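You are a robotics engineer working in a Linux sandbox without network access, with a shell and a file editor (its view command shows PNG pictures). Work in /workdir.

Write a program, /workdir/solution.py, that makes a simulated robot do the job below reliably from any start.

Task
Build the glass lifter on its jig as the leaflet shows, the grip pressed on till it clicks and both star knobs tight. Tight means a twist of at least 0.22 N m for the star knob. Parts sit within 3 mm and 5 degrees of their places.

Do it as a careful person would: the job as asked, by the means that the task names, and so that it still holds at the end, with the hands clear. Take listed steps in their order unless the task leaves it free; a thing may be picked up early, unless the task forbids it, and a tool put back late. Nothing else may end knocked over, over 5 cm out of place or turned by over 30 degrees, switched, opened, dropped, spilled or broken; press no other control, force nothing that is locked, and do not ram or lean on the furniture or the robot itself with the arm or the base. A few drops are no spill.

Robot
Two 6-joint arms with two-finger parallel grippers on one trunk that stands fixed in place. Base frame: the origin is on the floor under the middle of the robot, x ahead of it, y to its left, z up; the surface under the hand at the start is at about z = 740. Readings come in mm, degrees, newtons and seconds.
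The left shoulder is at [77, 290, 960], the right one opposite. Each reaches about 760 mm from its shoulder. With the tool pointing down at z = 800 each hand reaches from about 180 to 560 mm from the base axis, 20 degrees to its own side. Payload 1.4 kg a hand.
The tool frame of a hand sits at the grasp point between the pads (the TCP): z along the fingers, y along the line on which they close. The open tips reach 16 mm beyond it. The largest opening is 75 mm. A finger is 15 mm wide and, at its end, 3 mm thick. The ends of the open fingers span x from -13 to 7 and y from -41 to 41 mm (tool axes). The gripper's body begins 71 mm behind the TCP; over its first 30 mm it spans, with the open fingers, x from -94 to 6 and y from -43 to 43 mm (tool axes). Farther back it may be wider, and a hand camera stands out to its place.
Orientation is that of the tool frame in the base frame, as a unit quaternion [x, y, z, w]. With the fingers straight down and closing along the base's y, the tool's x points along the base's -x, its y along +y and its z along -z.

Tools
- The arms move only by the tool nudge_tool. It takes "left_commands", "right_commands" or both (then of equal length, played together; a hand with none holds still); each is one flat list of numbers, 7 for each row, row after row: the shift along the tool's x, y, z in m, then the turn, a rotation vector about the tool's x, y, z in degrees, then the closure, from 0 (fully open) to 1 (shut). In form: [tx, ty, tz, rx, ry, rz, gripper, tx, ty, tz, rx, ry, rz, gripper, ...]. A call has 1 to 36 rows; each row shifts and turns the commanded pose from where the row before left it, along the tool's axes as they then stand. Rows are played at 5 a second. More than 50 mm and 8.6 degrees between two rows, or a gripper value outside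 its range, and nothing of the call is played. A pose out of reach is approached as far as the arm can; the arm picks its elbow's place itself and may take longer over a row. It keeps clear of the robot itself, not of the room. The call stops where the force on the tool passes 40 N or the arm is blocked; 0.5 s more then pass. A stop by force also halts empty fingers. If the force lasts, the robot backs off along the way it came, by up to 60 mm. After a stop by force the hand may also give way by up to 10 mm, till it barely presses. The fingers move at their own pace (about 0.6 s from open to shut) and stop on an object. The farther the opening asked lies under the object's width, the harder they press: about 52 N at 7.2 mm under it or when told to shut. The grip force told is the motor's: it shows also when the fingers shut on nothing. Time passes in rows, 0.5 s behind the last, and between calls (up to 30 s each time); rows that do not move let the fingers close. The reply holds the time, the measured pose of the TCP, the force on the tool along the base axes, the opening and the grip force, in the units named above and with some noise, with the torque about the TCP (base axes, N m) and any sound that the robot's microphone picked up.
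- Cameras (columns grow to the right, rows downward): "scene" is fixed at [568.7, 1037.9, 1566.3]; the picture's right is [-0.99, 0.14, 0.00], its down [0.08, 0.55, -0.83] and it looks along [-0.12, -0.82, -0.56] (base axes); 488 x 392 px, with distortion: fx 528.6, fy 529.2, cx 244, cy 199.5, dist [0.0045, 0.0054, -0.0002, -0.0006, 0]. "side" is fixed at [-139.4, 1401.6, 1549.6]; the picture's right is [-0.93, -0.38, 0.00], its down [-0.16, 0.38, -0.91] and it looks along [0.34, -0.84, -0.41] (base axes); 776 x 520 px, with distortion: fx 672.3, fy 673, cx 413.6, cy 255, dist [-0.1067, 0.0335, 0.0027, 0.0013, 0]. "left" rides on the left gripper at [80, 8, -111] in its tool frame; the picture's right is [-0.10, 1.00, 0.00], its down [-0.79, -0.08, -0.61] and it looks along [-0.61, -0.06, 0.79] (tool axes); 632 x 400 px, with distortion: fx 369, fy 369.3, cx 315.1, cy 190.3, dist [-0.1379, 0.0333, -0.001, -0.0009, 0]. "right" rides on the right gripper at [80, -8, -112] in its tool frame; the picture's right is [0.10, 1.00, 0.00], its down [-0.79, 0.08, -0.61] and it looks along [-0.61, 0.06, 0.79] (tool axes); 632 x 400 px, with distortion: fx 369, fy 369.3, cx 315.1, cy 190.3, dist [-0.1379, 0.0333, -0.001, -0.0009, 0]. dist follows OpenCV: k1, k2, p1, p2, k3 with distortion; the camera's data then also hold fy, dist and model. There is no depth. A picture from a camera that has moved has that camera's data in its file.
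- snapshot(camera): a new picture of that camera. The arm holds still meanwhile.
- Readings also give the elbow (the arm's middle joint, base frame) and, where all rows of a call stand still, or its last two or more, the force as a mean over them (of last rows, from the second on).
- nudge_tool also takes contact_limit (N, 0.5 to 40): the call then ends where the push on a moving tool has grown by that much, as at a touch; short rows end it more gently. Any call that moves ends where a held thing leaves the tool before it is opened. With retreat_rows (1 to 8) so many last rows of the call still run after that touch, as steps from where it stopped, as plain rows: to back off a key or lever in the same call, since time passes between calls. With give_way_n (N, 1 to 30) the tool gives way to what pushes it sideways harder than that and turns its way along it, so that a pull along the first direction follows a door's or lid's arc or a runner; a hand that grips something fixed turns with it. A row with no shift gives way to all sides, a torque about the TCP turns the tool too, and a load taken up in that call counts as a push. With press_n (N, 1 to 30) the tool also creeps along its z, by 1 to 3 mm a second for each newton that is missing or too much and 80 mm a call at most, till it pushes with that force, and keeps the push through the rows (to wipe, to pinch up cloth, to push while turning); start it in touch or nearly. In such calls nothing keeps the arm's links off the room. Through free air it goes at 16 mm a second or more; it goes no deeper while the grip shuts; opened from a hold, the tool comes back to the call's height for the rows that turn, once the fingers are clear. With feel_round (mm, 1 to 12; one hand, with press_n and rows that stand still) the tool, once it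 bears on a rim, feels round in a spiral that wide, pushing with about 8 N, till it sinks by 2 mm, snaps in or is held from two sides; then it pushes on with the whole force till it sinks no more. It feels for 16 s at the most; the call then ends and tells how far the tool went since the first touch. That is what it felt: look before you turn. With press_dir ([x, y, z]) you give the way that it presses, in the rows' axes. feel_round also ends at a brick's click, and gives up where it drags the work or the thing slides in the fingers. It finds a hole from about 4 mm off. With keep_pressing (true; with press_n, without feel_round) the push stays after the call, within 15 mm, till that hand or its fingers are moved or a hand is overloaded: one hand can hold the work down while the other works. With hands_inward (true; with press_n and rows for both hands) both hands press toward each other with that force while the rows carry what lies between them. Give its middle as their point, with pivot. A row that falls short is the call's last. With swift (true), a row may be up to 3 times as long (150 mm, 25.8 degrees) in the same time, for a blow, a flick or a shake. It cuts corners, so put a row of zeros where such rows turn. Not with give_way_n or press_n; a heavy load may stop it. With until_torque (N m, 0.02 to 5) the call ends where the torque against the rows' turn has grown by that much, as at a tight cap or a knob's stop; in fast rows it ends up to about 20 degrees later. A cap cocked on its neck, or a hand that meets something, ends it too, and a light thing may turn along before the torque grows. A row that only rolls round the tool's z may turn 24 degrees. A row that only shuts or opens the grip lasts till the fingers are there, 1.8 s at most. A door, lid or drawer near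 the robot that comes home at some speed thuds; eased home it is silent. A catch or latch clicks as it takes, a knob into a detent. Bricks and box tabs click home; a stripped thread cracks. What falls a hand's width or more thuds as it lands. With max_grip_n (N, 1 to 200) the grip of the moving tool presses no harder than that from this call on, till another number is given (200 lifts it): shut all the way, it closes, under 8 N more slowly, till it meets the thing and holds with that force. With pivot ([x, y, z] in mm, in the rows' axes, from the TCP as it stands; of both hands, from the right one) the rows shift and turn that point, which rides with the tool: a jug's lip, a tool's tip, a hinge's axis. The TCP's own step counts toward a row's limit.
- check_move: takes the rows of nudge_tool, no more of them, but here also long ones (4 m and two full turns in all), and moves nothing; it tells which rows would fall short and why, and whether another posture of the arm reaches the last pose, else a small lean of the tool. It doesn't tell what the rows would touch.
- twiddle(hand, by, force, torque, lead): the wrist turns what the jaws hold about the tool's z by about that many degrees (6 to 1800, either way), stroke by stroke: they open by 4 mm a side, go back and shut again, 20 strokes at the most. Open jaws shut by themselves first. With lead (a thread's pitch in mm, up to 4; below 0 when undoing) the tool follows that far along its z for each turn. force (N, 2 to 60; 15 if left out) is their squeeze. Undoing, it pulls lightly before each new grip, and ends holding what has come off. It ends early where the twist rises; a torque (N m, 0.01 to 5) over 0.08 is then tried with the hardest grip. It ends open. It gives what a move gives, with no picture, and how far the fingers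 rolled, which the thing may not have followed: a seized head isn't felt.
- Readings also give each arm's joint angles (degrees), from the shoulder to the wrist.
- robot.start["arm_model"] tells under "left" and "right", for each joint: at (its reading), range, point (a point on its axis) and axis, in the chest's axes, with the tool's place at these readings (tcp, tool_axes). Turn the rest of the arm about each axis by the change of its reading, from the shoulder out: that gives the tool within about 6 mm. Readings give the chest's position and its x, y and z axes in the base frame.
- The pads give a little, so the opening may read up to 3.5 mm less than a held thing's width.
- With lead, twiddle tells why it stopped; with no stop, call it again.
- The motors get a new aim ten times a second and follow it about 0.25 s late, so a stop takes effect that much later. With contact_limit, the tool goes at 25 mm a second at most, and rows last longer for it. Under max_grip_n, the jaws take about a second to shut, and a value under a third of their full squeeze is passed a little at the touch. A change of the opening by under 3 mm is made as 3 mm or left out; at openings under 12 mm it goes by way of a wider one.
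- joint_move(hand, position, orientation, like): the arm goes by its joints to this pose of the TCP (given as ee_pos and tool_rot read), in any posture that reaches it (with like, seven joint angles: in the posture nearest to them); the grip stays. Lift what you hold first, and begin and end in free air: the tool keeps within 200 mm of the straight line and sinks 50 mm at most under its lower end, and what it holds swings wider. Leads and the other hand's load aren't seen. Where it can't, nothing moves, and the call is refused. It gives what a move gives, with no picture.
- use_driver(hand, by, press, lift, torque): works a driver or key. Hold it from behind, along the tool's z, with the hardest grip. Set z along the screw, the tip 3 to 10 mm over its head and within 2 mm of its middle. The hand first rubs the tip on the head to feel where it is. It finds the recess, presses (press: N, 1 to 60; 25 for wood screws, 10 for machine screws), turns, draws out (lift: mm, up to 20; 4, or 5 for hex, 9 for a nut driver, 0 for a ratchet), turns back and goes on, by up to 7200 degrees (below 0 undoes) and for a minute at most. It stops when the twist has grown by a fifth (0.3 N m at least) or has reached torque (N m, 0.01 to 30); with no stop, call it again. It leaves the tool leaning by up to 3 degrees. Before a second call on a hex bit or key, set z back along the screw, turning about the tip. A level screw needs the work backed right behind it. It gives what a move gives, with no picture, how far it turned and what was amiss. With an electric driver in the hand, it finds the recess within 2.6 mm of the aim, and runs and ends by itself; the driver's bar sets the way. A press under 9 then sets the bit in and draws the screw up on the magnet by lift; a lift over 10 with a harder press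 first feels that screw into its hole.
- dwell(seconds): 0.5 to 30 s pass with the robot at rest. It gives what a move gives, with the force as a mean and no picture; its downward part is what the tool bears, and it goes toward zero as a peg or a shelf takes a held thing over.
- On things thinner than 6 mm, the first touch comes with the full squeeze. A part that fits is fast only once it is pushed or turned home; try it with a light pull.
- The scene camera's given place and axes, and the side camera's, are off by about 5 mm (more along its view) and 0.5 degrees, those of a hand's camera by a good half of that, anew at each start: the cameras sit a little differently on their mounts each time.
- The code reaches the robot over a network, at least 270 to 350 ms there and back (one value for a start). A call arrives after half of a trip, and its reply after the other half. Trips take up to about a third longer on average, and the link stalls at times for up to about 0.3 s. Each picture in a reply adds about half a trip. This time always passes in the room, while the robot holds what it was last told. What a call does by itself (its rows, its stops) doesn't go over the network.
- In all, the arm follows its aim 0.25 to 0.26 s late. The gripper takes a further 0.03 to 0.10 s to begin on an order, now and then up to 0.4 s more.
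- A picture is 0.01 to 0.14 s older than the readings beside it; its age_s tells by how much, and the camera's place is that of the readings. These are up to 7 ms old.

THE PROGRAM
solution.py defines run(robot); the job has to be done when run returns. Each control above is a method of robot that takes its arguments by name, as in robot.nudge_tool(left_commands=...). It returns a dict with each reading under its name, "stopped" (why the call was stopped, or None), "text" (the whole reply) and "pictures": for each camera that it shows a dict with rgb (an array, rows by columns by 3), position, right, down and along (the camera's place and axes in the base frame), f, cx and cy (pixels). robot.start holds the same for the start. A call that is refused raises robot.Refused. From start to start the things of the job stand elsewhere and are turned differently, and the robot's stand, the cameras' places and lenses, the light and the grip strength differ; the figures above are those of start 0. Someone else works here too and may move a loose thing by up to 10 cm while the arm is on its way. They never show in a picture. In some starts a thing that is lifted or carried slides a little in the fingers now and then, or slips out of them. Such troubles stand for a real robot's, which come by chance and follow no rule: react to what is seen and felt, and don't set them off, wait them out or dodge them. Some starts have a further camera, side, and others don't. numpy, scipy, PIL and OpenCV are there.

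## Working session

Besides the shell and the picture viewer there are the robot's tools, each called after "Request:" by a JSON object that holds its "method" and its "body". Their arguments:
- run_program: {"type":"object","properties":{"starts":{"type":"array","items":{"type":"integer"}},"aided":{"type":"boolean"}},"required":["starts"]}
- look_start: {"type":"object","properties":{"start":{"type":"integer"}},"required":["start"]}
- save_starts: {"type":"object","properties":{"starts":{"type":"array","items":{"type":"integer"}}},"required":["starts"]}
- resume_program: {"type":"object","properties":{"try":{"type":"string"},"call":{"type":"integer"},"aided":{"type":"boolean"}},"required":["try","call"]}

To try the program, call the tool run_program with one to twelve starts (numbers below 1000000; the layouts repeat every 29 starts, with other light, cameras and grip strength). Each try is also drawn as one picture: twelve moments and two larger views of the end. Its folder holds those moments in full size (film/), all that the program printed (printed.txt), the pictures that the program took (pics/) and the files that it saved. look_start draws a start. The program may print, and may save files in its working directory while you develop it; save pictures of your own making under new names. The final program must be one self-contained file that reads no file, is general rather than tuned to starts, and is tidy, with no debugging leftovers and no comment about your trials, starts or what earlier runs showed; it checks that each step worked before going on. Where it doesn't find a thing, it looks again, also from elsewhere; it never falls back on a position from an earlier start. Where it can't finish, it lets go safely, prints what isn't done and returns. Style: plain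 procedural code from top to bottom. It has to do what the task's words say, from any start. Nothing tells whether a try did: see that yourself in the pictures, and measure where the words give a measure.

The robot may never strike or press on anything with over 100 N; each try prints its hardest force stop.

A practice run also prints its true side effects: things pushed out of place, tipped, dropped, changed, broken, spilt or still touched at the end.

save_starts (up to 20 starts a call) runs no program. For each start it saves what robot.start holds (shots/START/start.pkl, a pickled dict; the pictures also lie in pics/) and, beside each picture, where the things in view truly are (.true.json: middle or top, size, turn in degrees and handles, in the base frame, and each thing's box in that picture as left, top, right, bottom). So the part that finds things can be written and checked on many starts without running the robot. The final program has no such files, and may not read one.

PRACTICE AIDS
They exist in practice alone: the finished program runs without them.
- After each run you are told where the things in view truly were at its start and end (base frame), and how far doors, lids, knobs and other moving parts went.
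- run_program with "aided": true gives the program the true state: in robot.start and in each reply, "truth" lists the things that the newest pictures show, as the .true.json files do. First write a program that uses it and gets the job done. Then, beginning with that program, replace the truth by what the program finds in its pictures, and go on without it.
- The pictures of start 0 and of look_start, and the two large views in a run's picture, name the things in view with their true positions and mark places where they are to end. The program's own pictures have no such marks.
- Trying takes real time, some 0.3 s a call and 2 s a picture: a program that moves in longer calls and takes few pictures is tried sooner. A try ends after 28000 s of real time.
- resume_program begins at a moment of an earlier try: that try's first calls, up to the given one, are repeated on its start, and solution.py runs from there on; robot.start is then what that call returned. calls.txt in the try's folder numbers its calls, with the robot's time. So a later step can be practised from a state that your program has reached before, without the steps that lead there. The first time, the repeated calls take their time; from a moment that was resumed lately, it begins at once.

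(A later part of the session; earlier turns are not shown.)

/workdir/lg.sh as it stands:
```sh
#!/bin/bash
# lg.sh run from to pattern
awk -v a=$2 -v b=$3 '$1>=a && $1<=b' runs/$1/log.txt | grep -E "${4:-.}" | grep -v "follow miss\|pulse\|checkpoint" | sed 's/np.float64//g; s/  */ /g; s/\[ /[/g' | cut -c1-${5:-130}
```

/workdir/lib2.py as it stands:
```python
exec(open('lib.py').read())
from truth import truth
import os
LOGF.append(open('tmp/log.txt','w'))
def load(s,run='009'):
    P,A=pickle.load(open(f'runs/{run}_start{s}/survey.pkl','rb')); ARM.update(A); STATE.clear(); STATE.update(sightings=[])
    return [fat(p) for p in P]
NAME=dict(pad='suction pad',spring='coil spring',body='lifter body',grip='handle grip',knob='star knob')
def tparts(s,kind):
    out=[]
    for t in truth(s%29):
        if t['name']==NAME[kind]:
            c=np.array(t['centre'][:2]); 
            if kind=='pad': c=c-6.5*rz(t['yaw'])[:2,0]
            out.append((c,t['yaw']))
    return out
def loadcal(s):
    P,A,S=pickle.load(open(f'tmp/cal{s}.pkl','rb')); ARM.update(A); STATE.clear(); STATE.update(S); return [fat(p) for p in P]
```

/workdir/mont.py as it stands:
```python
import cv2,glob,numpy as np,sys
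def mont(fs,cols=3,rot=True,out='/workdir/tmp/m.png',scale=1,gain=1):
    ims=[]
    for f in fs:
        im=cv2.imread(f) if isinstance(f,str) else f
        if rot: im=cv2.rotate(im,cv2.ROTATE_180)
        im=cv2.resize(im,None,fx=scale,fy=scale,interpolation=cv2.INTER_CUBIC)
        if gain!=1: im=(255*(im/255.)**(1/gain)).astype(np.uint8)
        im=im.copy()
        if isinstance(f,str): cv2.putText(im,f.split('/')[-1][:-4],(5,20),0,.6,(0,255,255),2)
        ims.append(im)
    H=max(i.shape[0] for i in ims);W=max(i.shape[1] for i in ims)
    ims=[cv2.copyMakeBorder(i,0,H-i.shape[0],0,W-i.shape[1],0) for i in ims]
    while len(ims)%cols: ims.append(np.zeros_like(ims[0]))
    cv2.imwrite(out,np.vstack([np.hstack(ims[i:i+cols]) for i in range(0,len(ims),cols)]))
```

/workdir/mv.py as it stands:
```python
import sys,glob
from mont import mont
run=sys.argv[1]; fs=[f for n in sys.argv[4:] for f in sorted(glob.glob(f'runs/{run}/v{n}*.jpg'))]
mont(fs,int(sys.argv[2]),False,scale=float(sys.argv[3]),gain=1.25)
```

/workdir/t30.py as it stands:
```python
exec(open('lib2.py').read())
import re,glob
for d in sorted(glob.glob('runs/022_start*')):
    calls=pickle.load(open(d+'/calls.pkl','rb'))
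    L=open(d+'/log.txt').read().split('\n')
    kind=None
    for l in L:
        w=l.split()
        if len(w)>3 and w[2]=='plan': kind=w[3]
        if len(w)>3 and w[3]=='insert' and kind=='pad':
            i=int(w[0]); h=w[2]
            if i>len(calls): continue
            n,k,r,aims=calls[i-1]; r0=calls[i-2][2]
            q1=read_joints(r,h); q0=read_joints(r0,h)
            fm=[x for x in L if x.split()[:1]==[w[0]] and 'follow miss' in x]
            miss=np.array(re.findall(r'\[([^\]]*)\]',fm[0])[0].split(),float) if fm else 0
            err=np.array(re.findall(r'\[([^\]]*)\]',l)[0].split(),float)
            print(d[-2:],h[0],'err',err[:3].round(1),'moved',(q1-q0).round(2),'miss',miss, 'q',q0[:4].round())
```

```bash
cd /workdir && sed -i "s/r0=calls\[i-2\]\[2\]/r0=[c[2] for c in calls[:i-1] if c[0]!='snapshot'][-1]/" t30.py && python t30.py | sed 's/  */ /g; s/\[ /[/g'
```

```text
29 r err [2.4 0.7 -6.3] moved [0.02 0.5 0.9 -1.03 -0.15 0.1 ] miss [0.15 -0.94 0.25 0.83 -0.08 -0.01] q [18. 54. -23. -40.]
29 r err [3.3 0.2 -6.2] moved [-0.24 0.02 1.26 -0.93 0.09 0.12] miss [0.25 -0.59 -0.39 1.58 -0.32 -0.38] q [19. 55. -23. -40.]
29 r err [0.4 -0.2 -1.1] moved [-0.15 1.29 0.43 -1.33 0.1 -0.28] miss [0.16 -0.15 -0.02 0.14 -0.29 -0.13] q [19. 54. -22. -41.]
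29 l err [0.8 -0.6 -1.3] moved [-0.09 0.3 1.91 -2.23 0.51 0.5 ] miss [0.16 0. -0.34 0.54 -0.25 -0.02] q [-28. 66. -45. -21.]
31 r err [2.5 0.4 -5.9] moved [0.72 0.89 0.7 -1.2 -1.12 -0.48] miss [0.09 -1.21 0.48 0.65 -0.34 -0.24] q [-1. 37. 11. -48.]
31 r err [3. 0.2 -7.3] moved [0.19 0.78 0.73 -0.67 -0.26 0.12] miss [0.05 -1.47 0.57 0.86 -0.12 -0.14] q [-1. 37. 11. -48.]
31 r err [-0.9 -1.3 -4. ] moved [0.52 1.09 0.8 -2.04 -0.49 -0.5 ] miss [0.01 -0.77 0.11 0.13 0.32 -0.35] q [-1. 37. 11. -47.]
31 r err [-0.4 -0.5 -2.2] moved [-0.15 1.19 0.95 -1.91 0.17 -0.1 ] miss [0.04 -0.07 -0.47 0.48 -0.1 0.14] q [31. 51. -15. -35.]
32 r err [0.4 0.9 -1. ] moved [0.06 0.26 2.13 -2.5 -0.19 0.12] miss [0.01 -0.3 0.33 -0.07 -0.07 0.03] q [23. 63. -39. -30.]
32 l err [0.3 0.2 -1.3] moved [-0.55 0.71 0.63 -1.33 0.9 -0.38] miss [-0.06 -0.08 -0.18 0.31 0.04 -0.21] q [-25. 59. -30. -29.]
33 l err [0.7 -0.9 -1.4] moved [-0.48 1.18 0.33 -1.24 0.69 0.31] miss [0.11 -0.2 -0.01 0.32 -0.12 -0.06] q [-33. 51. -15. -40.]
33 r err [2.5 0.6 -7.6] moved [0.36 0.25 0.76 -0.64 -0.42 0.41] miss [0.08 -1.28 0.54 0.71 -0.1 0.03] q [18. 53. -18. -34.]
34 r err [-0.8 -0. -1.9] moved [0.22 0.97 0.54 -1.49 -0.33 -0.38] miss [-0.05 -0.1 -0.34 0.32 0.07 -0.24] q [8. 49. -9. -39.]
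34 l err [0. 0. -0.9] moved [-0.43 0.88 0.96 -1.76 0.71 -0.24] miss [-0.07 0.15 -0.55 0.51 0.18 0.01] q [-37. 60. -33. -35.]
35 r err [3. 0.5 -6.5] moved [0.16 0.51 0.43 -0.5 -0.14 0.9 ] miss [-0.01 -0.88 -0.22 1.59 -0.02 -0.06] q [1. 41. 5. -43.]
35 r err [-0.4 0.3 -1.1] moved [0.36 1.29 0.42 -1.58 -0.53 -0.58] miss [-0.18 -0.03 -0.24 0.26 0.31 -0.12] q [1. 41. 5. -43.]
35 l err [2.2 -4.2 -5.7] moved [-0.21 0.06 1.29 -0.71 0.53 0.12] miss [0.12 -0.77 0.03 1.36 0.34 -0.4 ] q [-38. 57. -28. -41.]
36 l err [0.3 -0.4 -0.8] moved [-0.01 0.41 1.07 -1.29 0.2 0.57] miss [-0.11 -0.25 0.29 -0.13 0.06 -0.05] q [-30. 65. -42. -45.]
36 r err [1.5 1. -0.8] moved [0.32 0.72 0.87 -1.35 -1.33 -0.29] miss [0.06 0.46 -1.12 1.18 -0.37 -0.12] q [11. 68. -48. -19.]
36 r err [4.7 0.3 -3.1] moved [0.44 -2.13 5.65 -4.68 -0.79 -0.3 ] miss [0.02 -0.37 -0.17 1.42 0.18 0.07] q [12. 60. -32. -39.]
36 r err [2.5 3. -4.8] moved [0.3 0.06 1.34 -0.89 -0.59 0.28] miss [-0.01 -0.72 -0.02 1.04 -0.61 0.16] q [12. 60. -35. -37.]
36 r err [0.9 0.3 0.3] moved [-0.44 -0.32 2.52 -2.78 1.2 0.02] miss [-0.04 -0.2 0.26 -0.09 0.07 -0.01] q [12. 61. -35. -37.]
37 l err [0.2 -0.6 -1.5] moved [-0.27 0.96 0.82 -1.65 0.68 -0.68] miss [-0.01 -0.07 -0.24 0.38 0.04 -0.16] q [-32. 59. -31. -32.]
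37 r err [0.9 0.6 -1.4] moved [0.23 1.05 0.96 -1.93 -0.29 -0.1 ] miss [-0.03 -0.42 0.33 -0.03 0.09 0.1 ] q [20. 43. 0. -44.]
39 l err [-0.5 -0.5 -0.4] moved [-0.33 -5.05 10.49 -8.2 0.54 0.09] miss [0.17 -0.71 1.26 -0.98 -0.23 -0.14] q [-31. 73. -56. -14.]
39 r err [0.4 0.4 -1.3] moved [-0.17 0.86 1.16 -2.26 0.43 -0.28] miss [-0.03 -0.2 0.01 0.15 -0.06 -0.17] q [19. 43. 1. -44.]
40 r err [0.7 0.3 -0.9] moved [0.54 0.7 1.25 -1.99 -0.88 -0.11] miss [-0.1 -0.34 0.4 -0.19 0.23 0.22] q [12. 53. -19. -41.]
40 l err [1.6 0.5 -0.8] moved [0.39 0.83 0.37 -0.77 -0.39 -0.5 ] miss [-0.07 -0.24 0.29 0.07 -0.19 -0.15] q [-30. 58. -30. -40.]
42 r err [0.1 -0. -2. ] moved [-0.1 0.94 1.2 -2.21 -0.02 0.59] miss [0.05 -0.48 0.18 0.02 -0. -0.01] q [8. 36. 13. -52.]
42 l err [-0.4 0.6 -0.6] moved [0.13 1.02 0.94 -2.09 -0.2 0.49] miss [-0.19 -0.19 0.15 -0.24 0.2 0.2 ] q [-39. 62. -36. -25.]
43 r err [-0.7 -0.2 -0.9] moved [0.19 0.76 0.91 -1.95 -0.12 -0.28] miss [0.1 0.24 -0.71 0.49 0.2 0.09] q [6. 60. -32. -27.]
43 l err [0.7 -1.6 -0.5] moved [-0.11 0.95 1.09 -1.88 0.02 -0.47] miss [0.02 -0.3 0.41 -0.08 0.02 -0.16] q [-36. 58. -29. -51.]
```

View /workdir/tmp/m.png

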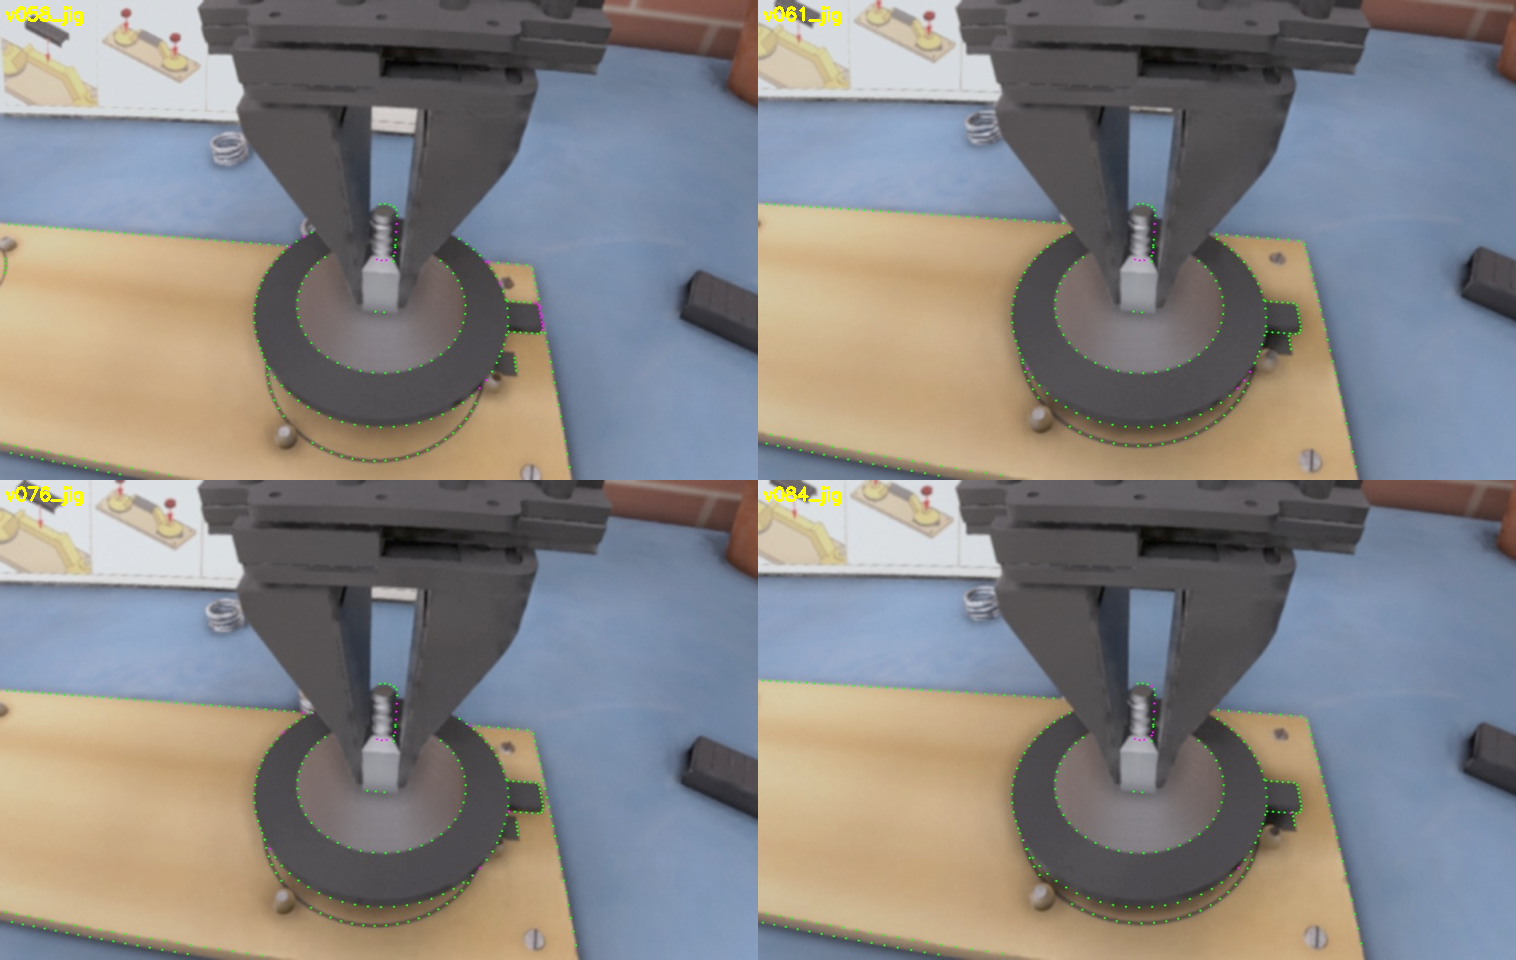

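```bash
cd /workdir && for s in 29 32 33 34 35 37 39 42 43; do echo == $s; ./lg.sh 022_start$s 0 9999 "bring|insert|pressed|placed|plan|held body| jig | work " 110 | awk '/plan body/{f=1} /plan grip/{exit} f{print}' | head -17; done 2>&1 | cut -d' ' -f2,4- | head -170
```

```text
29
492.7 body 0 2.72 right 16.0 False
509.9 held body 21.6 [0.26 0.1 0.41 0.04 0.05 0.03] 0.97 91
516.3 held body 21.6 [-0.03 -0. 0.05 0.01 -0.01 -0.01] 1.0 98
516.3 jig [7.08 -1.24 1.4 -0.13 -0.36 -0.05] 0.89 86
516.3 work [-0.58 -0.47 -0.01 0. 0. -0.04] 0.5 10
516.3 bring 0 [3.57 6.75 -31.1 0.79 -0.31 0.29]
523.7 held body 21.6 [-0.02 0.03 0.04 0.02 -0.01 0.01] 0.99 96
523.7 jig [0.42 -1.08 0.41 -0.01 -0.32 -0.01] 0.87 77
523.7 work [-0.76 -1.2 -0.01 0. 0. -0.1 ] 0.69 9
523.7 bring 1 [-0.74 -7.64 -0.97 -0.03 0.21 0.07]
532.0 held body 21.6 [-0.02 0. 0.03 0.02 -0. 0.01] 1.0 98
532.0 jig [-0.63 0.15 -0.04 0.03 -0.34 0.19] 0.92 68
532.0 work [0. 0. 0. 0. 0. 0.] 0.0 0
532.0 bring 2 [-2.5 -0.05 -0.02 1.1 -0.1 0.38]
535.6 held body 21.6 [-0.01 -0.01 0.01 -0. -0.01 0.01] 1.0 97
535.6 jig [7.29 0.01 -0.21 -0.24 -0.31 0.02] 0.91 70
535.6 work [0. 0. 0. 0. 0. 0.] 0.0 0
32
380.4 body 0 3.38 left 16.0 False
407.7 held body 21.6 [0.02 -0.17 0.92 -0.05 0.04 -0.06] 0.93 91
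414.9 held body 21.6 [-0.11 -0.04 0.14 0.1 0.02 0.02] 0.78 80
414.9 jig [-2.41 0.58 0.12 -0.07 0.42 -0.15] 0.92 77
414.9 work [0.3 -0.79 -0. 0. -0. 0.07] 0.75 9
414.9 bring 0 [1.64 -3.77 -31.08 -1.15 0. -0.08]
421.1 held body 21.6 [-0.01 0.02 0. -0.05 -0.05 -0.02] 0.93 92
421.1 jig [0. 0.65 0.13 0.01 0.36 -0.23] 1.0 60
421.1 work [0. 0. 0. 0. 0. 0.] 0.0 0
421.1 bring 1 [0.48 0.74 3.13 -0.19 -0.22 -0.34]
423.3 held body 21.6 [-0.01 0. 0.01 -0.01 0.02 0.01] 0.89 87
423.3 jig [0. 1.41 -0.09 0.01 0.53 -0.04] 1.0 61
423.3 work [0. 0. 0. 0. 0. 0.] 0.0 0
423.3 bring 2 [-0.71 0.21 3.13 -0.51 -0.03 0.27]
427.9 insert [-0.42 1.56 -0.17 0.06 0.21 -0.04] [-1.3, 0.8, -2.6]
429.8 pressed 0 [0.53 1.09 1.66 -0.05 -0. -0.04] [0.1, -0.3, 2.1]
435.5 jig [-1.85 1.54 -1.6 0.05 0.15 -0.09] 0.9 90
33
372.8 body 0 1.31 right 8.0 False
400.2 body 0 1.14 right 8.0 False
432.5 held body 21.7 [-0.78 0.14 1.28 0.14 -0.19 -0.01] 0.95 94
438.8 held body 21.7 [-0.02 0.01 0.05 -0. -0.02 -0. ] 0.96 96
438.8 jig [7.18 -0.14 1.89 -0.13 -0.59 -0.09] 0.93 75
438.8 work [-0.14 0.1 -0. 0. 0. 0.01] 0.8 8
438.8 bring 0 [3.08 5.61 -31.38 0.42 -0.49 0.08]
444.9 held body 21.7 [-0.02 0.01 0.05 0.01 -0. 0. ] 0.95 95
444.9 jig [-0. -0.87 2.18 0.02 -0.45 -0.37] 0.98 60
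444.9 work [0. 0. 0. 0. 0. 0.] 0.0 0
444.9 bring 1 [0.97 -6.84 -3.07 -0.05 0.08 -0.39]
454.5 held body 21.7 [-0.01 0.02 0.03 0.01 -0.02 0.01] 0.96 96
454.5 jig [0. 0.19 1.94 0.04 -0.34 -0.04] 1.0 58
454.5 work [0. 0. 0. 0. 0. 0.] 0.0 0
454.5 bring 2 [-0.71 0.16 -0.79 1.43 -0.98 0.42]
460.2 insert [-0.25 -1.71 1.66 0.09 -0.15 -0.22] [1.9, 1.1, 0.0]
462.1 pressed 0 [-0.14 -1.77 2.23 0.06 -0.16 -0.22] [0.7, 1.7, 6.8]
34
382.1 body 0 0.82 right 0.0 False
413.1 held body 21.6 [-0.73 0.18 0.34 0.38 -0.23 -0.05] 1.0 58
418.5 held body 21.6 [0. -0.01 0.05 -0. -0.03 -0.02] 1.0 58
418.5 jig [0. -0.38 0.77 0. -0.16 0.03] 1.0 57
418.5 work [0. 0. 0. 0. 0. 0.] 0.0 0
418.5 bring 0 [2.38 -1.94 -33.56 -0.05 0.05 0.35]
424.5 held body 21.6 [-0.01 0.01 0.04 0. -0.01 -0.01] 1.0 58
424.5 jig [-0. -0.16 1.19 0.02 -0.19 0. ] 1.0 53
424.5 work [0. 0. 0. 0. 0. 0.] 0.0 0
424.5 bring 1 [-1.73 -0.17 -3.71 -0.09 0.18 0.1 ]
427.9 held body 21.6 [-0.01 0. 0.02 -0. 0. -0.01] 1.0 58
427.9 jig [0. -0.7 0.99 0.01 -0.12 -0.04] 1.0 53
427.9 work [0. 0. 0. 0. 0. 0.] 0.0 0
427.9 bring 2 [0.75 -0.23 0.57 -0.13 -0.44 0.05]
432.3 insert [-0.29 0.83 -3.85 0.11 -0.12 0.04] [-0.7, 0.4, -0.3]
434.1 pressed 0 [1.34 -0.17 -0.24 -0.28 -0.37 -0.02] [0.4, -0.5, -1.0]
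439.7 jig [1.64 -0.05 -0.31 0.15 -0.14 -0.07] 0.92 86
35
475.7 body 0 0.59 right 0.0 False
497.8 held body 21.6 [0.34 0.41 0.83 0.04 -0.35 0.14] 0.98 94
512.7 body 0 0.6 right 0.0 False
534.3 held body 21.6 [0.54 0.27 0.52 0.35 -0.21 0.1 ] 0.98 87
540.6 held body 21.6 [-0.03 0.01 0.07 -0.03 -0.04 0. ] 0.99 89
540.6 jig [2.13 -0.11 1.96 -0.03 -0.25 0. ] 0.96 82
540.6 work [-0.38 -0.81 -0. 0. 0. -0.07] 0.5 7
540.6 bring 0 [5.3 0.93 -30.63 0.22 -0.64 -0.14]
546.8 held body 21.6 [-0.02 0.02 0.05 -0.02 -0.02 0.03] 0.97 87
546.8 jig [-0. -0.17 1.88 0.04 -0.29 0.05] 1.0 60
546.8 work [0. 0. 0. 0. 0. 0.] 0.0 0
546.8 bring 1 [-2.36 -2.8 -4.32 -0.36 0.5 0.24]
556.4 held body 21.6 [-0.01 0.02 0.04 -0.02 -0.08 0.01] 0.97 85
556.4 jig [-0. -0.14 0.92 0.02 -0.14 0.01] 1.0 60
556.4 work [0. 0. 0. 0. 0. 0.] 0.0 0
556.4 bring 2 [-0.52 -0.07 -3.12 0.14 -0.03 0.13]
561.4 insert [-1.35 -0.97 -1.25 -0.21 0.35 0.09] [-1.8, -0.2, -1.9]
37
348.7 body 0 0.89 right 0.0 False
376.0 held body 21.6 [0.98 0.17 0.05 0.24 0.03 0.12] 1.0 62
381.4 held body 21.6 [-0. 0.01 0.06 0. -0.05 -0.02] 0.97 61
381.4 jig [0. 0.69 1.49 0.02 -0.31 -0. ] 1.0 56
381.4 work [0. 0. 0. 0. 0. 0.] 0.0 0
381.4 bring 0 [3.85 0.3 -29.68 0.51 -0.52 0.1 ]
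387.6 held body 21.6 [-0.02 0.01 0.04 0.01 -0.02 -0.02] 0.99 61
387.6 jig [-0. 0.69 1.78 0.03 -0.13 0.06] 1.0 54
387.6 work [0. 0. 0. 0. 0. 0.] 0.0 0
387.6 bring 1 [0.47 1.02 -2.94 -0.17 0.11 0.07]
391.1 held body 21.6 [-0.02 0.02 0.03 0. -0.01 -0.03] 0.99 61
391.1 jig [-0. 0.48 1.36 0.02 -0.12 -0.09] 1.0 53
391.1 work [0. 0. 0. 0. 0. 0.] 0.0 0
391.1 bring 2 [0.21 -0.19 1.85 -0.35 -0.05 -0.23]
395.6 insert [-0.85 -0.64 -2.81 -0.35 0.13 0.01] [0.4, -0.6, -0.3]
397.4 pressed 0 [-0.58 -1.02 -1.72 -0.4 0.04 0. ] [1.1, -0.5, 1.2]
402.9 jig [0.99 0.8 0.19 0.1 -0.21 -0.08] 0.93 84
39
414.9 body 0 0.84 right 0.0 False
442.0 held body 21.6 [0.64 0.17 -0.12 0.24 -0.07 0.04] 0.99 50
447.5 held body 21.6 [-0.02 0.01 0.06 0.01 -0.08 -0.03] 0.99 50
447.5 jig [-0. 0.62 2.5 0.03 -0.27 0.08] 1.0 56
447.5 work [0. 0. 0. 0. 0. 0.] 0.0 0
447.5 bring 0 [2.3 -0.96 -30.37 -0.08 -0.38 0.69]
453.4 held body 21.6 [-0.03 -0.01 0.04 -0. 0.01 -0.06] 0.99 49
453.4 jig [-0. -0.84 3.05 0.04 -0.21 -0.2 ] 1.0 52
453.4 work [0. 0. 0. 0. 0. 0.] 0.0 0
453.4 bring 1 [-1.55 0.47 -4.45 -0.14 0.46 -0.08]
462.5 held body 21.6 [-0.02 0.01 0.03 0. -0. -0.02] 0.99 49
462.5 jig [-0. -0.05 1.46 0.02 -0.1 -0.19] 1.0 52
462.5 work [0. 0. 0. 0. 0. 0.] 0.0 0
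462.5 bring 2 [-0.03 0.35 -0.94 -0.17 -0.27 -0.11]
467.2 insert [-0.8 -0.26 -0.83 -0.15 0.19 0.01] [-1.0, -0.5, -1.8]
469.0 pressed 0 [-0.55 -0.78 0.08 -0.17 0.21 -0.06] [0.4, 1.8, 3.5]
474.5 jig [6.3 1.03 1.34 0.19 0.51 0.08] 0.96 89
42
349.9 body 0 0.99 right 0.0 False
376.3 held body 21.6 [0.93 0.1 -0.13 0.07 -0.15 0.27] 0.99 70
381.5 held body 21.6 [-0.02 0.03 0.1 0.01 -0.06 -0.01] 1.0 71
381.5 jig [0. 0.85 1.71 0.02 -0.32 0.02] 1.0 62
381.5 work [0. 0. 0. 0. 0. 0.] 0.0 0
381.5 bring 0 [0.78 -2.88 -31.64 -0.34 0.18 0.34]
387.3 held body 21.6 [-0.03 0.01 0.06 0. -0.01 -0.01] 0.99 70
387.3 jig [-0. 1.14 2.13 0.03 -0.26 -0.05] 1.0 57
387.3 work [0. 0. 0. 0. 0. 0.] 0.0 0
387.3 bring 1 [-1.74 -0.2 -2.47 -0.38 0.71 -0.02]
392.1 held body 21.6 [-0.02 0.01 0.03 0. -0.02 -0.01] 1.0 71
392.1 jig [-0. -0.2 2.62 0.01 -0.23 -0.07] 1.0 57
392.1 work [0. 0. 0. 0. 0. 0.] 0.0 0
392.1 bring 2 [1.39 -0.24 2.48 -0.34 0.07 -0.05]
395.5 held body 21.6 [-0.02 0.01 0.04 0. -0.02 -0. ] 0.99 70
395.5 jig [-0. 0.47 1.47 0.02 -0.11 -0.07] 1.0 56
395.5 work [0. 0. 0. 0. 0. 0.] 0.0 0
43
364.9 body 0 0.94 right 8.0 False
383.4 held body 21.6 [-0.83 0.15 0.53 0.05 -0.2 -0.1 ] 0.96 97
389.2 held body 21.6 [-0.02 0.01 0.05 0.02 -0.02 0.01] 0.94 95
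389.2 jig [-0.92 0.46 1.54 0.04 -0.37 0.15] 0.87 70
389.2 work [0.09 -0.01 0. -0. -0. -0. ] 0.5 5
389.2 bring 0 [-0.75 -3.1 -33.58 0.69 0.75 0.41]
395.0 held body 21.6 [-0.02 -0. 0.04 0.02 -0.02 0.02] 0.94 97
395.0 jig [0. -0.85 2.21 0.01 -0.25 -0.12] 1.0 62
395.0 work [0. 0. 0. 0. 0. 0.] 0.0 0
395.0 bring 1 [2.87 1.5 -1.32 0.07 -0.28 -0.17]
404.3 held body 21.6 [-0.03 0.01 0.03 0.01 -0.01 0.02] 0.93 96
404.3 jig [0. -1.16 1.82 0.01 -0.27 -0.01] 1.0 61
404.3 work [0. 0. 0. 0. 0. 0.] 0.0 0
404.3 bring 2 [-0.01 -0.09 -0.8 -0.24 0.38 0.34]
408.9 insert [-1.11 -0.29 -1.97 -0.19 0.32 -0.02] [-1.1, 0.3, -0.6]
410.7 pressed 0 [-0.11 -1.02 -0.9 -0.4 0.08 -0.03] [0.2, 0.0, 1.1]
416.2 jig [2. 0.15 0.46 0.12 -0.04 -0.12] 0.89 87
```

```bash
cd /workdir && python mv.py 022_start32 2 0.8 147_held 149_jig 154_jig 159_placed
```

```text
(no output)
```

View /workdir/tmp/m.png

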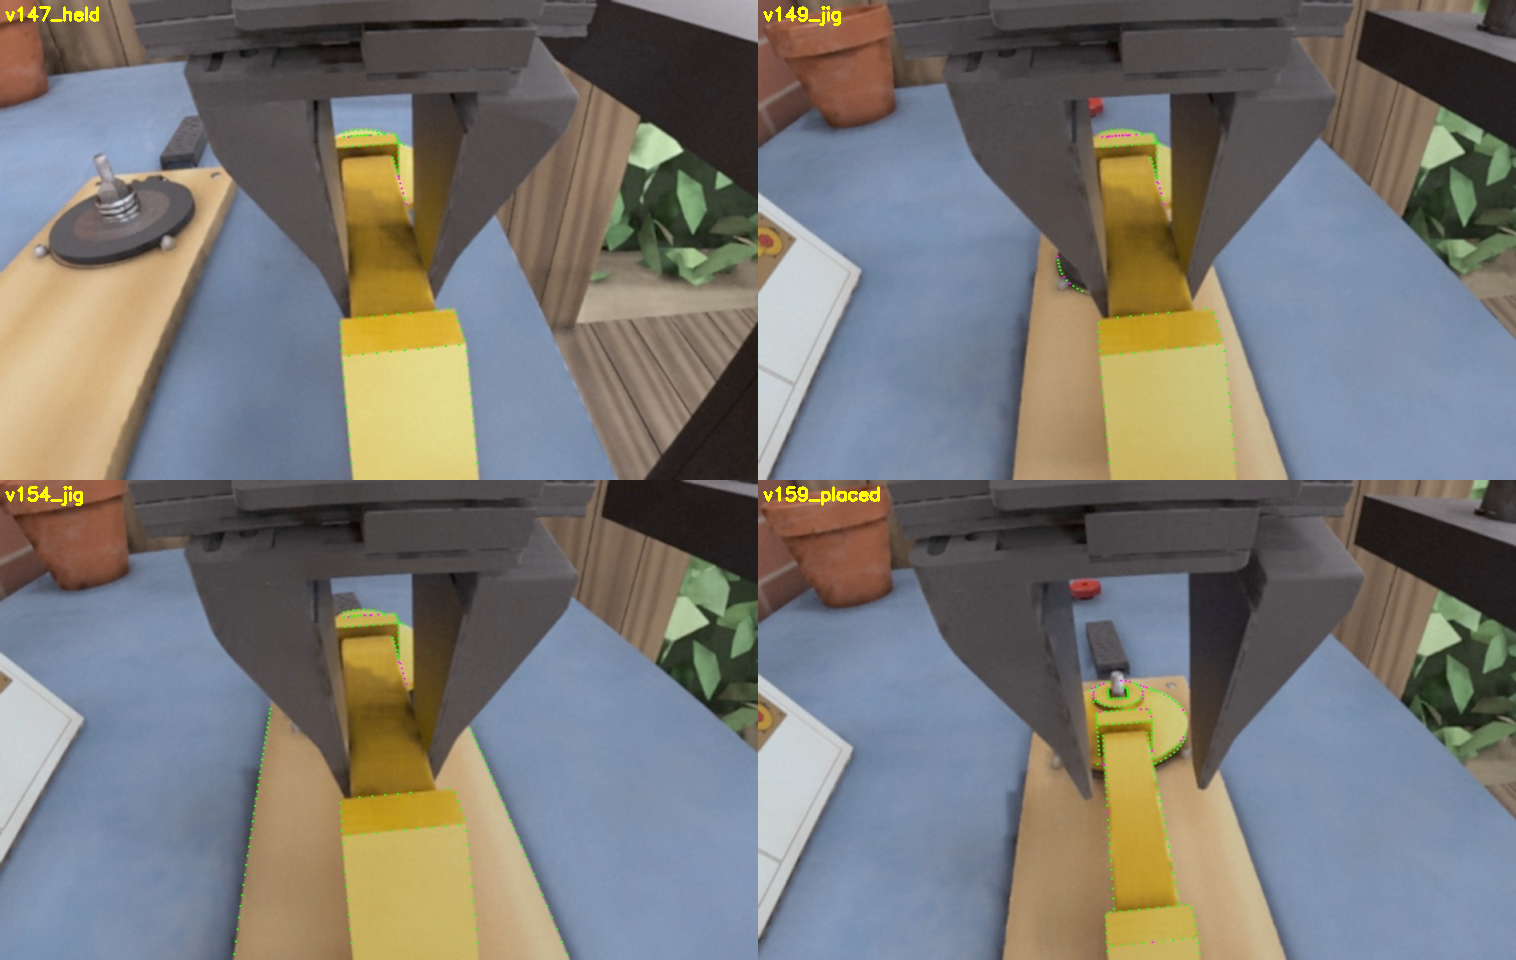

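```bash
cd /workdir && for s in 32 34 35 37 39 40 42 43; do echo == $s; ./lg.sh 022_start$s 0 9999 "bring|insert|pressed|placed|plan" 110 | awk '/plan knob/{f=1} f{print}' | awk '/bring/{b=$0; next} {if(b)print b; b=""; print}' ; done 2>&1 | cut -d' ' -f2,4- | sed 's/\] \[.*/]/' | head -120
```

```text
32
548.2 knob -1 0.92 right 0.0 False
588.8 bring 2 [-0.14 -0.52 0.01 -0.41 -0.4 0.28]
592.2 insert [0.07 0.65 0.12 -0.24 -0.15 -0.07]
594.1 pressed 0 [0.1 0.67 0.25 -0.23 -0.16 -0.08]
599.8 placed [1. -1.1 1.1 0.9 -0.8 21.9] 0.8 119
599.8 knob 1 1.31 left 16.0 False
650.2 bring 2 [-0.57 -0.28 1.11 -0.48 0.29 0.3 ]
653.7 insert [-0.97 1.08 1.45 -0.14 0.25 0.33]
655.5 pressed 0 [-0.79 1.06 1.76 -0.14 0.21 0.33]
661.1 placed [1.1 1.3 0.1 -0.9 1.3 12. ] 0.88 115
34
521.8 knob 1 1.52 left 16.0 False
568.2 bring 3 [-0.26 -0.66 -0.25 -0.91 0.47 0.41]
571.5 insert [0.35 -1.14 -5.75 -0.13 -0.38 -0.1 ]
573.3 pressed 0 [0.11 -1.52 -5.61 -0.1 -0.42 -0.16]
581.9 pressed 1.5 [-0.19 -2.83 -4.27 -0.26 -0.22 -0.27]
591.9 pressed 2.5 [-0.54 -2.63 -4.31 -0.13 -0.04 -0.2 ]
604.7 pressed 3.5 [-0.86 -1.75 -5.26 -0.15 -0.05 -0.15]
626.9 bring 3 [-0.41 -0.1 0. 0.95 -0.79 0.42]
630.1 insert [-0.02 -1.67 0.69 -0.27 -0.1 -0.02]
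631.9 pressed 0 [0.03 -1.71 0.89 -0.28 -0.11 -0.02]
637.3 placed [-0.6 0.9 -0.3 -0. 0. -1.6] 0.86 111
637.3 knob -1 1.16 right 16.0 False
653.2 knob -1 0.17 right 0.0 False
688.7 bring 2 [-0.14 -0.56 -1.5 -0.38 -0.32 0.32]
692.2 insert [0.64 0.35 -1.31 -0.07 -0.37 -0.03]
694.0 pressed 0 [0.76 0.37 -1.15 -0.07 -0.4 -0.04]
699.5 placed [-0.4 -0.3 1.3 -0.2 -0.1 4.5] 0.87 126
35
659.9 knob -1 0.07 right 0.0 False
696.7 bring 2 [0.15 -0.76 -1.45 -0.39 0.17 0.58]
700.1 insert [0.05 -2.05 -6.13 -0.2 0.26 0.22]
702.0 pressed 0 [0.24 -2.72 -5.92 -0.16 0.23 0.11]
710.4 pressed 1.5 [-0.53 -3.19 -5.77 -0.12 -0.1 -0.27]
720.5 pressed 2.5 [0.07 -3.21 -4.9 -0.13 0.02 -0.12]
732.1 pressed 3.5 [-0.98 -3.24 -5.88 -0.15 0.15 -0.29]
746.5 bring 2 [-0.14 0.23 -0.36 0.52 0.47 -0.61]
749.8 insert [0.87 -1.09 0.01 0.09 0.1 -0.3 ]
751.7 pressed 0 [0.8 -1.12 0.33 0.09 0.14 -0.27]
757.3 placed [-1.1 -0.1 -0.1 0.5 0.6 7.1] 0.82 116
757.3 knob 1 1.43 left 16.0 False
812.3 bring 3 [0.28 0.33 -0.4 0.69 -0.32 -0.23]
815.7 insert [-0.09 -0.35 -0.05 0.08 -0.02 0.02]
817.6 pressed 0 [0.3 -0.66 0.43 0.03 -0.09 0.03]
823.4 placed [-2.1 0.1 1. 0.2 0.1 3.8] 0.91 119
37
496.4 knob 1 0.57 left 0.0 False
541.6 bring 2 [-0.13 0.14 0.2 0.42 0.32 -0.31]
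544.9 insert [-2.87 0.39 -5.94 0.32 0.9 -0.14]
546.8 pressed 0 [-3.15 0.5 -5.82 0.26 1.01 -0.11]
555.7 pressed 1.5 [-0.44 -0.84 0.03 -0.11 0.23 -0.15]
561.3 placed [0.1 -0.3 0.8 0.8 0.5 -14.8] 0.81 113
561.3 knob -1 0.94 right 0.0 False
615.0 bring 3 [-0.35 0.62 -0.3 0.01 -0.02 0.25]
618.4 insert [-0.62 0.27 -1.99 -0.04 0.19 -0.07]
620.3 pressed 0 [-0.81 0.23 -1.77 -0.05 0.23 -0.08]
625.8 placed [0.6 0.8 2.5 -0.8 -0.6 -3.9] 0.78 113
39
696.1 knob 1 0.5 left 0.0 False
738.0 bring 2 [-0.09 -0.01 -0.73 0.29 0.08 -0.22]
741.3 insert [-0.53 -0.95 -0.03 -0.01 0.13 0.15]
743.1 pressed 0 [-0.52 -1.2 0.39 -0.09 0.12 0.15]
748.5 placed [-0.7 -0.4 1.5 0.7 -0.5 -8.4] 0.8 110
748.5 knob -1 0.25 right 0.0 False
797.9 bring 2 [0.03 -0.17 -0.49 -0.41 -0.16 0.29]
801.2 insert [-0.54 0.12 -1.01 0.01 0.14 0.13]
803.0 pressed 0 [-0.7 -0.03 -0.88 -0.01 0.19 0.11]
808.5 placed [-0.5 -0.7 0.2 0.7 0.1 -8.7] 0.81 120
40
542.4 knob -1 0.18 right 0.0 False
579.2 bring 2 [-0.04 -0.68 0.63 0.14 -0.31 0.85]
582.6 insert [-0.14 -1.27 0.02 -0.16 -0.25 0.08]
584.5 pressed 0 [0.15 -1.22 0.83 -0.14 -0.35 0.08]
590.1 placed [-0.3 -0.1 0.3 -0.4 -0.2 3.7] 0.83 118
590.1 knob 1 2.54 left 23.0 False
643.8 bring 4 [0.86 0.45 -0.76 0.22 -0.19 0.06]
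647.4 insert [1.06 -0.4 -0.58 0.1 -0.01 0.06]
649.4 pressed 0 [1.24 -0.6 0.19 0.03 -0.08 0.05]
654.9 placed [-2.1 -0.2 0.6 -0.2 -0.1 19.1] 0.89 118
42
494.2 knob -1 0.3 right 0.0 False
534.5 bring 2 [-0.59 -0.74 0.49 -0.54 0.47 0.04]
537.8 insert [-0.4 0.35 0.58 -0.16 0.36 0.02]
539.6 pressed 0 [-1.13 0.26 1.12 -0.17 0.49 0.02]
545.0 placed [0.1 -0.2 -0.8 0.5 0.1 13.1] 0.86 123
545.0 knob 1 1.21 right 8.0 False
584.3 bring 2 [-0.01 -0.56 -1.6 0.14 -0.08 0.47]
587.8 insert [-0.35 -0.92 -1.61 -0. 0.01 0.22]
589.6 pressed 0 [-0.21 -0.81 -1.2 0.03 -0.03 0.21]
595.1 placed [-1.6 -0.5 2.4 0.8 -0.2 -8. ] 0.86 123
43
529.3 knob -1 0.35 right 0.0 False
583.2 bring 3 [-0.35 -0.42 0.73 0.12 -0.01 -0.34]
586.7 insert [-0.45 0.04 -0.6 -0.09 -0.1 -0.19]
588.6 pressed 0 [-0.67 0.03 -0.18 -0.09 -0.07 -0.19]
594.1 placed [-0.1 0.5 -0.2 -0.9 -0.4 25.1] 0.76 109
594.1 knob 1 4.41 left 29.0 False
649.6 bring 4 [0.35 -0.26 -0.52 0.02 -0.52 -0.25]
653.1 insert [0.32 -0.39 -1.28 -0.19 -0.56 -0.12]
654.9 pressed 0 [0.61 -0.44 -0.81 -0.22 -0.61 -0.11]
660.5 placed [-0.3 -0.3 0.3 -1.1 -0.2 -11.2] 0.89 106
```

```bash
cd /workdir && for s in 32 34 35 37 39 40 42 43; do echo == $s; ./lg.sh 022_start$s 0 9999 "insert|pressed|placed|plan|held grip| jig " 110 | awk '/plan knob/{exit} /plan grip/{f=1} f{print}' ; done 2>&1 | cut -d' ' -f2,4- | sed 's/\] \[.*/]/' | head -130
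```

```text
32
435.5 grip 0 5.83 right 29.0 False
468.4 held grip 28.3 [-0.98 0.33 0.55 0.4 0.01 0. ] 1.0 55
475.3 held grip 28.3 [0.09 0. 0.12 0.02 0.11 -0. ] 0.93 51
475.3 jig [0.33 -1.1 1.73 0.07 -0.12 -0.28] 0.88 134
480.9 held grip 28.3 [-0.03 0.06 -0.03 0. 0.15 0.01] 0.96 52
480.9 jig [0.69 -0.55 2.44 0.1 -0.08 -0.28] 0.86 139
489.3 held grip 28.3 [-0.12 0.01 -0.13 0.01 0.19 0.04] 0.96 52
489.3 jig [1.17 -0.8 2.07 0.08 -0.12 -0.24] 0.89 150
493.0 insert [0.64 1.45 1.41 0.36 -0.28 0.01]
495.6 insert [1.84 -3.61 4.78 -0.37 -0.52 -0.35]
500.8 insert [-0.01 -1.88 -0.84 -0.75 0.24 -0.31]
503.3 insert [0.33 -0.3 -1.07 -0.17 -0.11 -0.1 ]
505.2 pressed 0 [0.74 -0.03 -0.16 -0. -0.18 -0.1 ]
511.2 jig [4.32 -2.37 4.82 -0.4 -0.56 -0.06] 0.86 245
511.2 placed [-2.6 -0. 1.7 0.5 1. 0. ] 1.0 82
525.4 jig [1.22 1.55 -0.19 -0.1 -0.34 0.66] 0.79 297
34
439.7 grip 0 0.68 right 0.0 False
458.1 held grip 28.5 [-0.43 0.17 0.42 0.27 0.67 0.48] 0.98 46
466.5 held grip 28.5 [0.85 -0.09 -2.4 -0.14 -1.6 0.07] 0.93 43
466.5 jig [-0.02 -1.25 0.78 -0.05 -0.12 -0.15] 1.0 78
472.1 held grip 28.5 [1.46 0.03 0.79 0.6 1.06 0.14] 0.96 45
472.1 jig [0.54 -0.69 1.08 0.02 -0.28 -0.06] 0.97 125
478.3 held grip 28.5 [0.62 -0.02 -0.4 0.36 -0.24 0.08] 0.83 38
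478.3 jig [-0.23 -0.96 0.81 -0.06 -0.1 -0.2 ] 0.96 106
481.7 insert [-0.65 -0.34 0.85 -0.11 -0.08 -0.14]
484.3 insert [-0.37 -0.27 2.41 -0.05 -0.19 -0. ]
488.5 insert [-1.08 0.43 0.61 0.07 0.03 0.01]
490.9 insert [-0.35 2.48 -2.5 0.13 -0.06 0.34]
492.7 pressed 0 [-0.51 2.39 -2.4 0.11 -0.02 0.34]
498.4 jig [1.36 -0.16 -0.26 0.25 0.02 -0. ] 0.93 205
498.4 placed [-2.7 -0.3 2.7 -0. 0. -0.3] 0.92 83
504.0 jig [1.54 0.19 -0.01 0.79 -0.16 0.33] 0.74 493
35
568.9 grip 0 1.57 right 0.0 False
593.0 held grip 28.5 [-3.32 0.31 2.1 0.14 1.26 -0.44] 1.0 54
601.5 held grip 28.5 [-0.07 0.03 0.01 0.01 0.01 0.05] 0.96 52
601.5 jig [0.17 -0.77 1.21 0.26 -0.26 -0.07] 0.97 181
607.4 held grip 28.5 [-0.07 -0.01 0.04 -0.01 0.03 -0.02] 0.96 52
607.4 jig [1.28 -0.46 2.28 0.25 -0.25 0.09] 0.98 165
615.5 held grip 28.5 [-0.07 0.01 0.03 -0. -0. 0. ] 0.96 52
615.5 jig [1.55 -0.2 1.18 0.29 -0.24 -0.01] 0.97 178
619.1 insert [1.51 0.42 -0.71 -0.03 -0.17 0.28]
621.8 insert [0.75 2.15 0.12 0.3 -0.38 -0.03]
626.2 insert [0.64 1.04 1.71 0.36 -0.11 -0.01]
628.5 insert [-0.18 -0.29 -1.59 0.14 -0.1 -0.17]
630.3 pressed 0 [-0.07 -0.32 -1.51 0.13 -0.13 -0.19]
635.9 jig [2.41 0.5 0.6 0.22 -0.15 0.13] 0.9 212
635.9 placed [-0.8 0.1 -0.1 -0.1 -0.2 -0.1] 0.95 86
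641.7 jig [2.72 -0.08 1.13 0.73 -0.15 0.28] 0.85 589
37
402.9 grip 0 0.5 right 0.0 False
430.9 held grip 28.4 [1.43 0.19 1.52 0.48 0.23 -0.18] 0.94 47
444.3 held grip 28.4 [-2.4 0.02 -1.37 0.69 -0.59 0.11] 0.9 44
444.3 jig [-0.47 0.26 1.54 0.05 -0.15 -0.21] 1.0 73
450.1 held grip 28.4 [1.84 0.31 0.54 1.54 1.62 -0.19] 0.98 52
450.1 jig [-0.3 0.55 1.68 0.04 -0.41 0.05] 0.91 115
453.6 held grip 28.4 [-0.01 0.02 0. -0.01 0.01 -0.02] 0.91 48
453.6 jig [-0.27 0.62 1.46 0.08 -0.39 0.02] 0.88 91
456.9 insert [0.75 1.39 2.01 0.28 -0.07 -0.17]
459.4 insert [-0.57 -0.84 0.6 0.14 0.01 0.04]
463.7 insert [0.14 -0.99 0.82 -0.36 0.16 -0.07]
465.9 insert [0.01 0.72 -0.45 0.1 0.2 -0.19]
467.8 pressed 0 [0.09 0.77 -0.16 0.12 0.17 -0.19]
473.3 jig [-2.1 1.39 -0.2 -0.19 -1.09 -0.15] 0.88 188
473.3 placed [-0.9 0.2 0.7 0.3 -0.7 0. ] 0.91 78
477.5 jig [-0.06 1.69 -0.68 -0.83 -0.49 0.23] 0.76 296
39
526.2 grip 0 0.69 right 8.0 False
552.9 held grip 28.4 [0.7 0.13 0.34 -0.12 -0.45 0.38] 1.0 58
563.9 held grip 28.4 [-0.04 0.05 -0.09 -0.01 0.04 -0.12] 0.92 55
563.9 jig [0.19 -1.47 1.57 0.03 -0.11 -0.37] 0.95 149
569.3 held grip 28.4 [-0.08 0.04 -0.13 -0. 0.07 0.04] 0.92 54
569.3 jig [1.51 0.39 2.11 0.18 0.12 -0.07] 0.93 142
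575.6 held grip 28.4 [-0.04 0.05 -0.06 -0. 0.14 0. ] 0.88 51
575.6 jig [2.66 0.01 2.2 0.09 -0.3 -0.1 ] 0.94 138
578.9 insert [0.97 1.18 -0.7 0.48 -0.41 -0.13]
581.5 insert [-0.52 2.39 2.05 0.35 -0.22 -0.12]
586.1 insert [0.03 1.81 -6.69 0.56 -0.08 0.2 ]
589.1 insert [-1.14 -0.1 -8.65 0.35 0.12 0.32]
590.9 pressed 0 [-1.04 -0.04 -8.57 0.36 0.11 0.32]
599.2 pressed 1.5 [0.64 0.06 -4.67 0.23 -0.17 -0.07]
609.1 pressed 2.5 [0.98 -0.55 -0.63 -0.05 -0.14 -0.17]
614.5 jig [3.92 1.4 0.99 0.21 0.33 0.01] 0.85 181
614.5 placed [3. -0.4 1.2 -0.6 -0.2 -0.1] 0.95 78
614.5 grip 0 0.65 right 0.0 False
631.7 held grip 28.4 [2.05 -0.04 1.13 0.11 0.64 0.77] 0.94 46
634.8 held grip 28.4 [0.11 0.12 -0.73 0.45 -0.58 -0.02] 0.82 40
634.8 jig [1.74 1.12 1.39 0.07 -0.25 0.08] 0.96 74
640.3 held grip 28.4 [-0.01 0. -0.02 0. 0.07 0.01] 0.77 37
640.3 jig [3.26 0.83 2.68 -0.24 -0.08 0.04] 0.94 110
645.1 held grip 28.4 [0. 0.02 -0.02 -0. 0.07 -0.03] 0.9 43
645.1 jig [1.82 1.03 1.63 -0.03 -0.16 0.04] 0.96 88
652.8 held grip 28.4 [0.01 0.07 -0.02 0. -0.04 -0.11] 0.81 39
652.8 jig [3.72 1.1 2.36 -0.22 -0.14 0.01] 0.92 110
656.2 held grip 28.4 [-0.01 0.01 -0.04 -0. -0.03 -0.03] 0.81 39
656.2 jig [3.01 0.98 2.39 -0.19 0. 0.02] 0.95 95
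659.3 insert [0.72 2.21 -1.3 0.8 0.14 0.05]
661.8 insert [0.47 0.22 2.58 -0.01 -0.05 0. ]
666.0 insert [-1.16 0.96 1.54 0.27 0.21 -0.07]
668.4 insert [-1.01 2.33 -2.02 0.29 0.19 -0.1 ]
670.2 pressed 0 [-0.95 2.36 -1.85 0.3 0.17 -0.07]
675.6 jig [3.84 0.43 1.46 -0.29 0. 0.09] 0.86 197
675.6 placed [2.3 -0.3 1.9 -0.3 0.2 -0. ] 0.86 76
679.9 jig [2.87 2.1 1.81 -0.07 0.32 -0.11] 0.78 296
40
463.3 grip 0 2.01 right 16.0 False
484.9 held grip 28.3 [-0.7 0.27 0.92 -0.54 -0.18 0.42] 1.0 56
491.8 held grip 28.3 [-1.65 -0.37 0. -1.72 1.01 0.4 ] 0.8 44
491.8 jig [2.71 -0.26 0.91 0.07 -0.35 -0.06] 0.92 127
498.6 held grip 28.3 [0.04 0.05 0.04 -0.01 -0.01 -0.08] 0.89 50
498.6 jig [1.85 -0.66 2.52 -0.01 -0.32 0.01] 0.95 162
502.1 insert [2.53 1.59 2.64 0.28 -0.55 0.06]
504.8 insert [-0.79 0.26 -0.12 0.08 -0.29 -0.12]
509.9 insert [1.8 0.77 3.51 0.43 -0.26 -0.13]
512.2 insert [1.45 -1.75 0.4 -0.1 -0.27 -0.11]
514.1 pressed 0 [1.76 -1.58 0.76 -0.07 -0.32 -0.13]
519.7 jig [2.97 0.92 0.77 0.07 -0.24 0.08] 0.89 221
519.7 placed [-2.5 0. 1.3 0. 0.4 -0.1] 0.99 82
524.2 jig [2.05 1.34 1.41 0.29 -0.07 -0.04] 0.82 374
42
407.4 grip 0 0.62 right 0.0 False
430.9 held grip 28.5 [-2.56 0.09 1.28 -0.77 1.08 -0.28] 0.98 55
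442.0 held grip 28.5 [-0.1 0.02 -0.05 0.03 -0.01 0.01] 0.98 56
442.0 jig [1.73 0.41 2.45 0.15 -0.51 -0.26] 0.94 160
447.7 held grip 28.5 [-0.07 0.01 -0.01 0.02 0.03 0.02] 1.0 57
447.7 jig [1.64 -0.32 2.42 0. -0.48 -0.25] 0.94 162
451.2 held grip 28.5 [-0.11 -0.02 -0.06 -0. -0.01 0.02] 1.0 57
451.2 jig [2.32 0.3 2.22 0.12 -0.52 -0.21] 0.96 150
```

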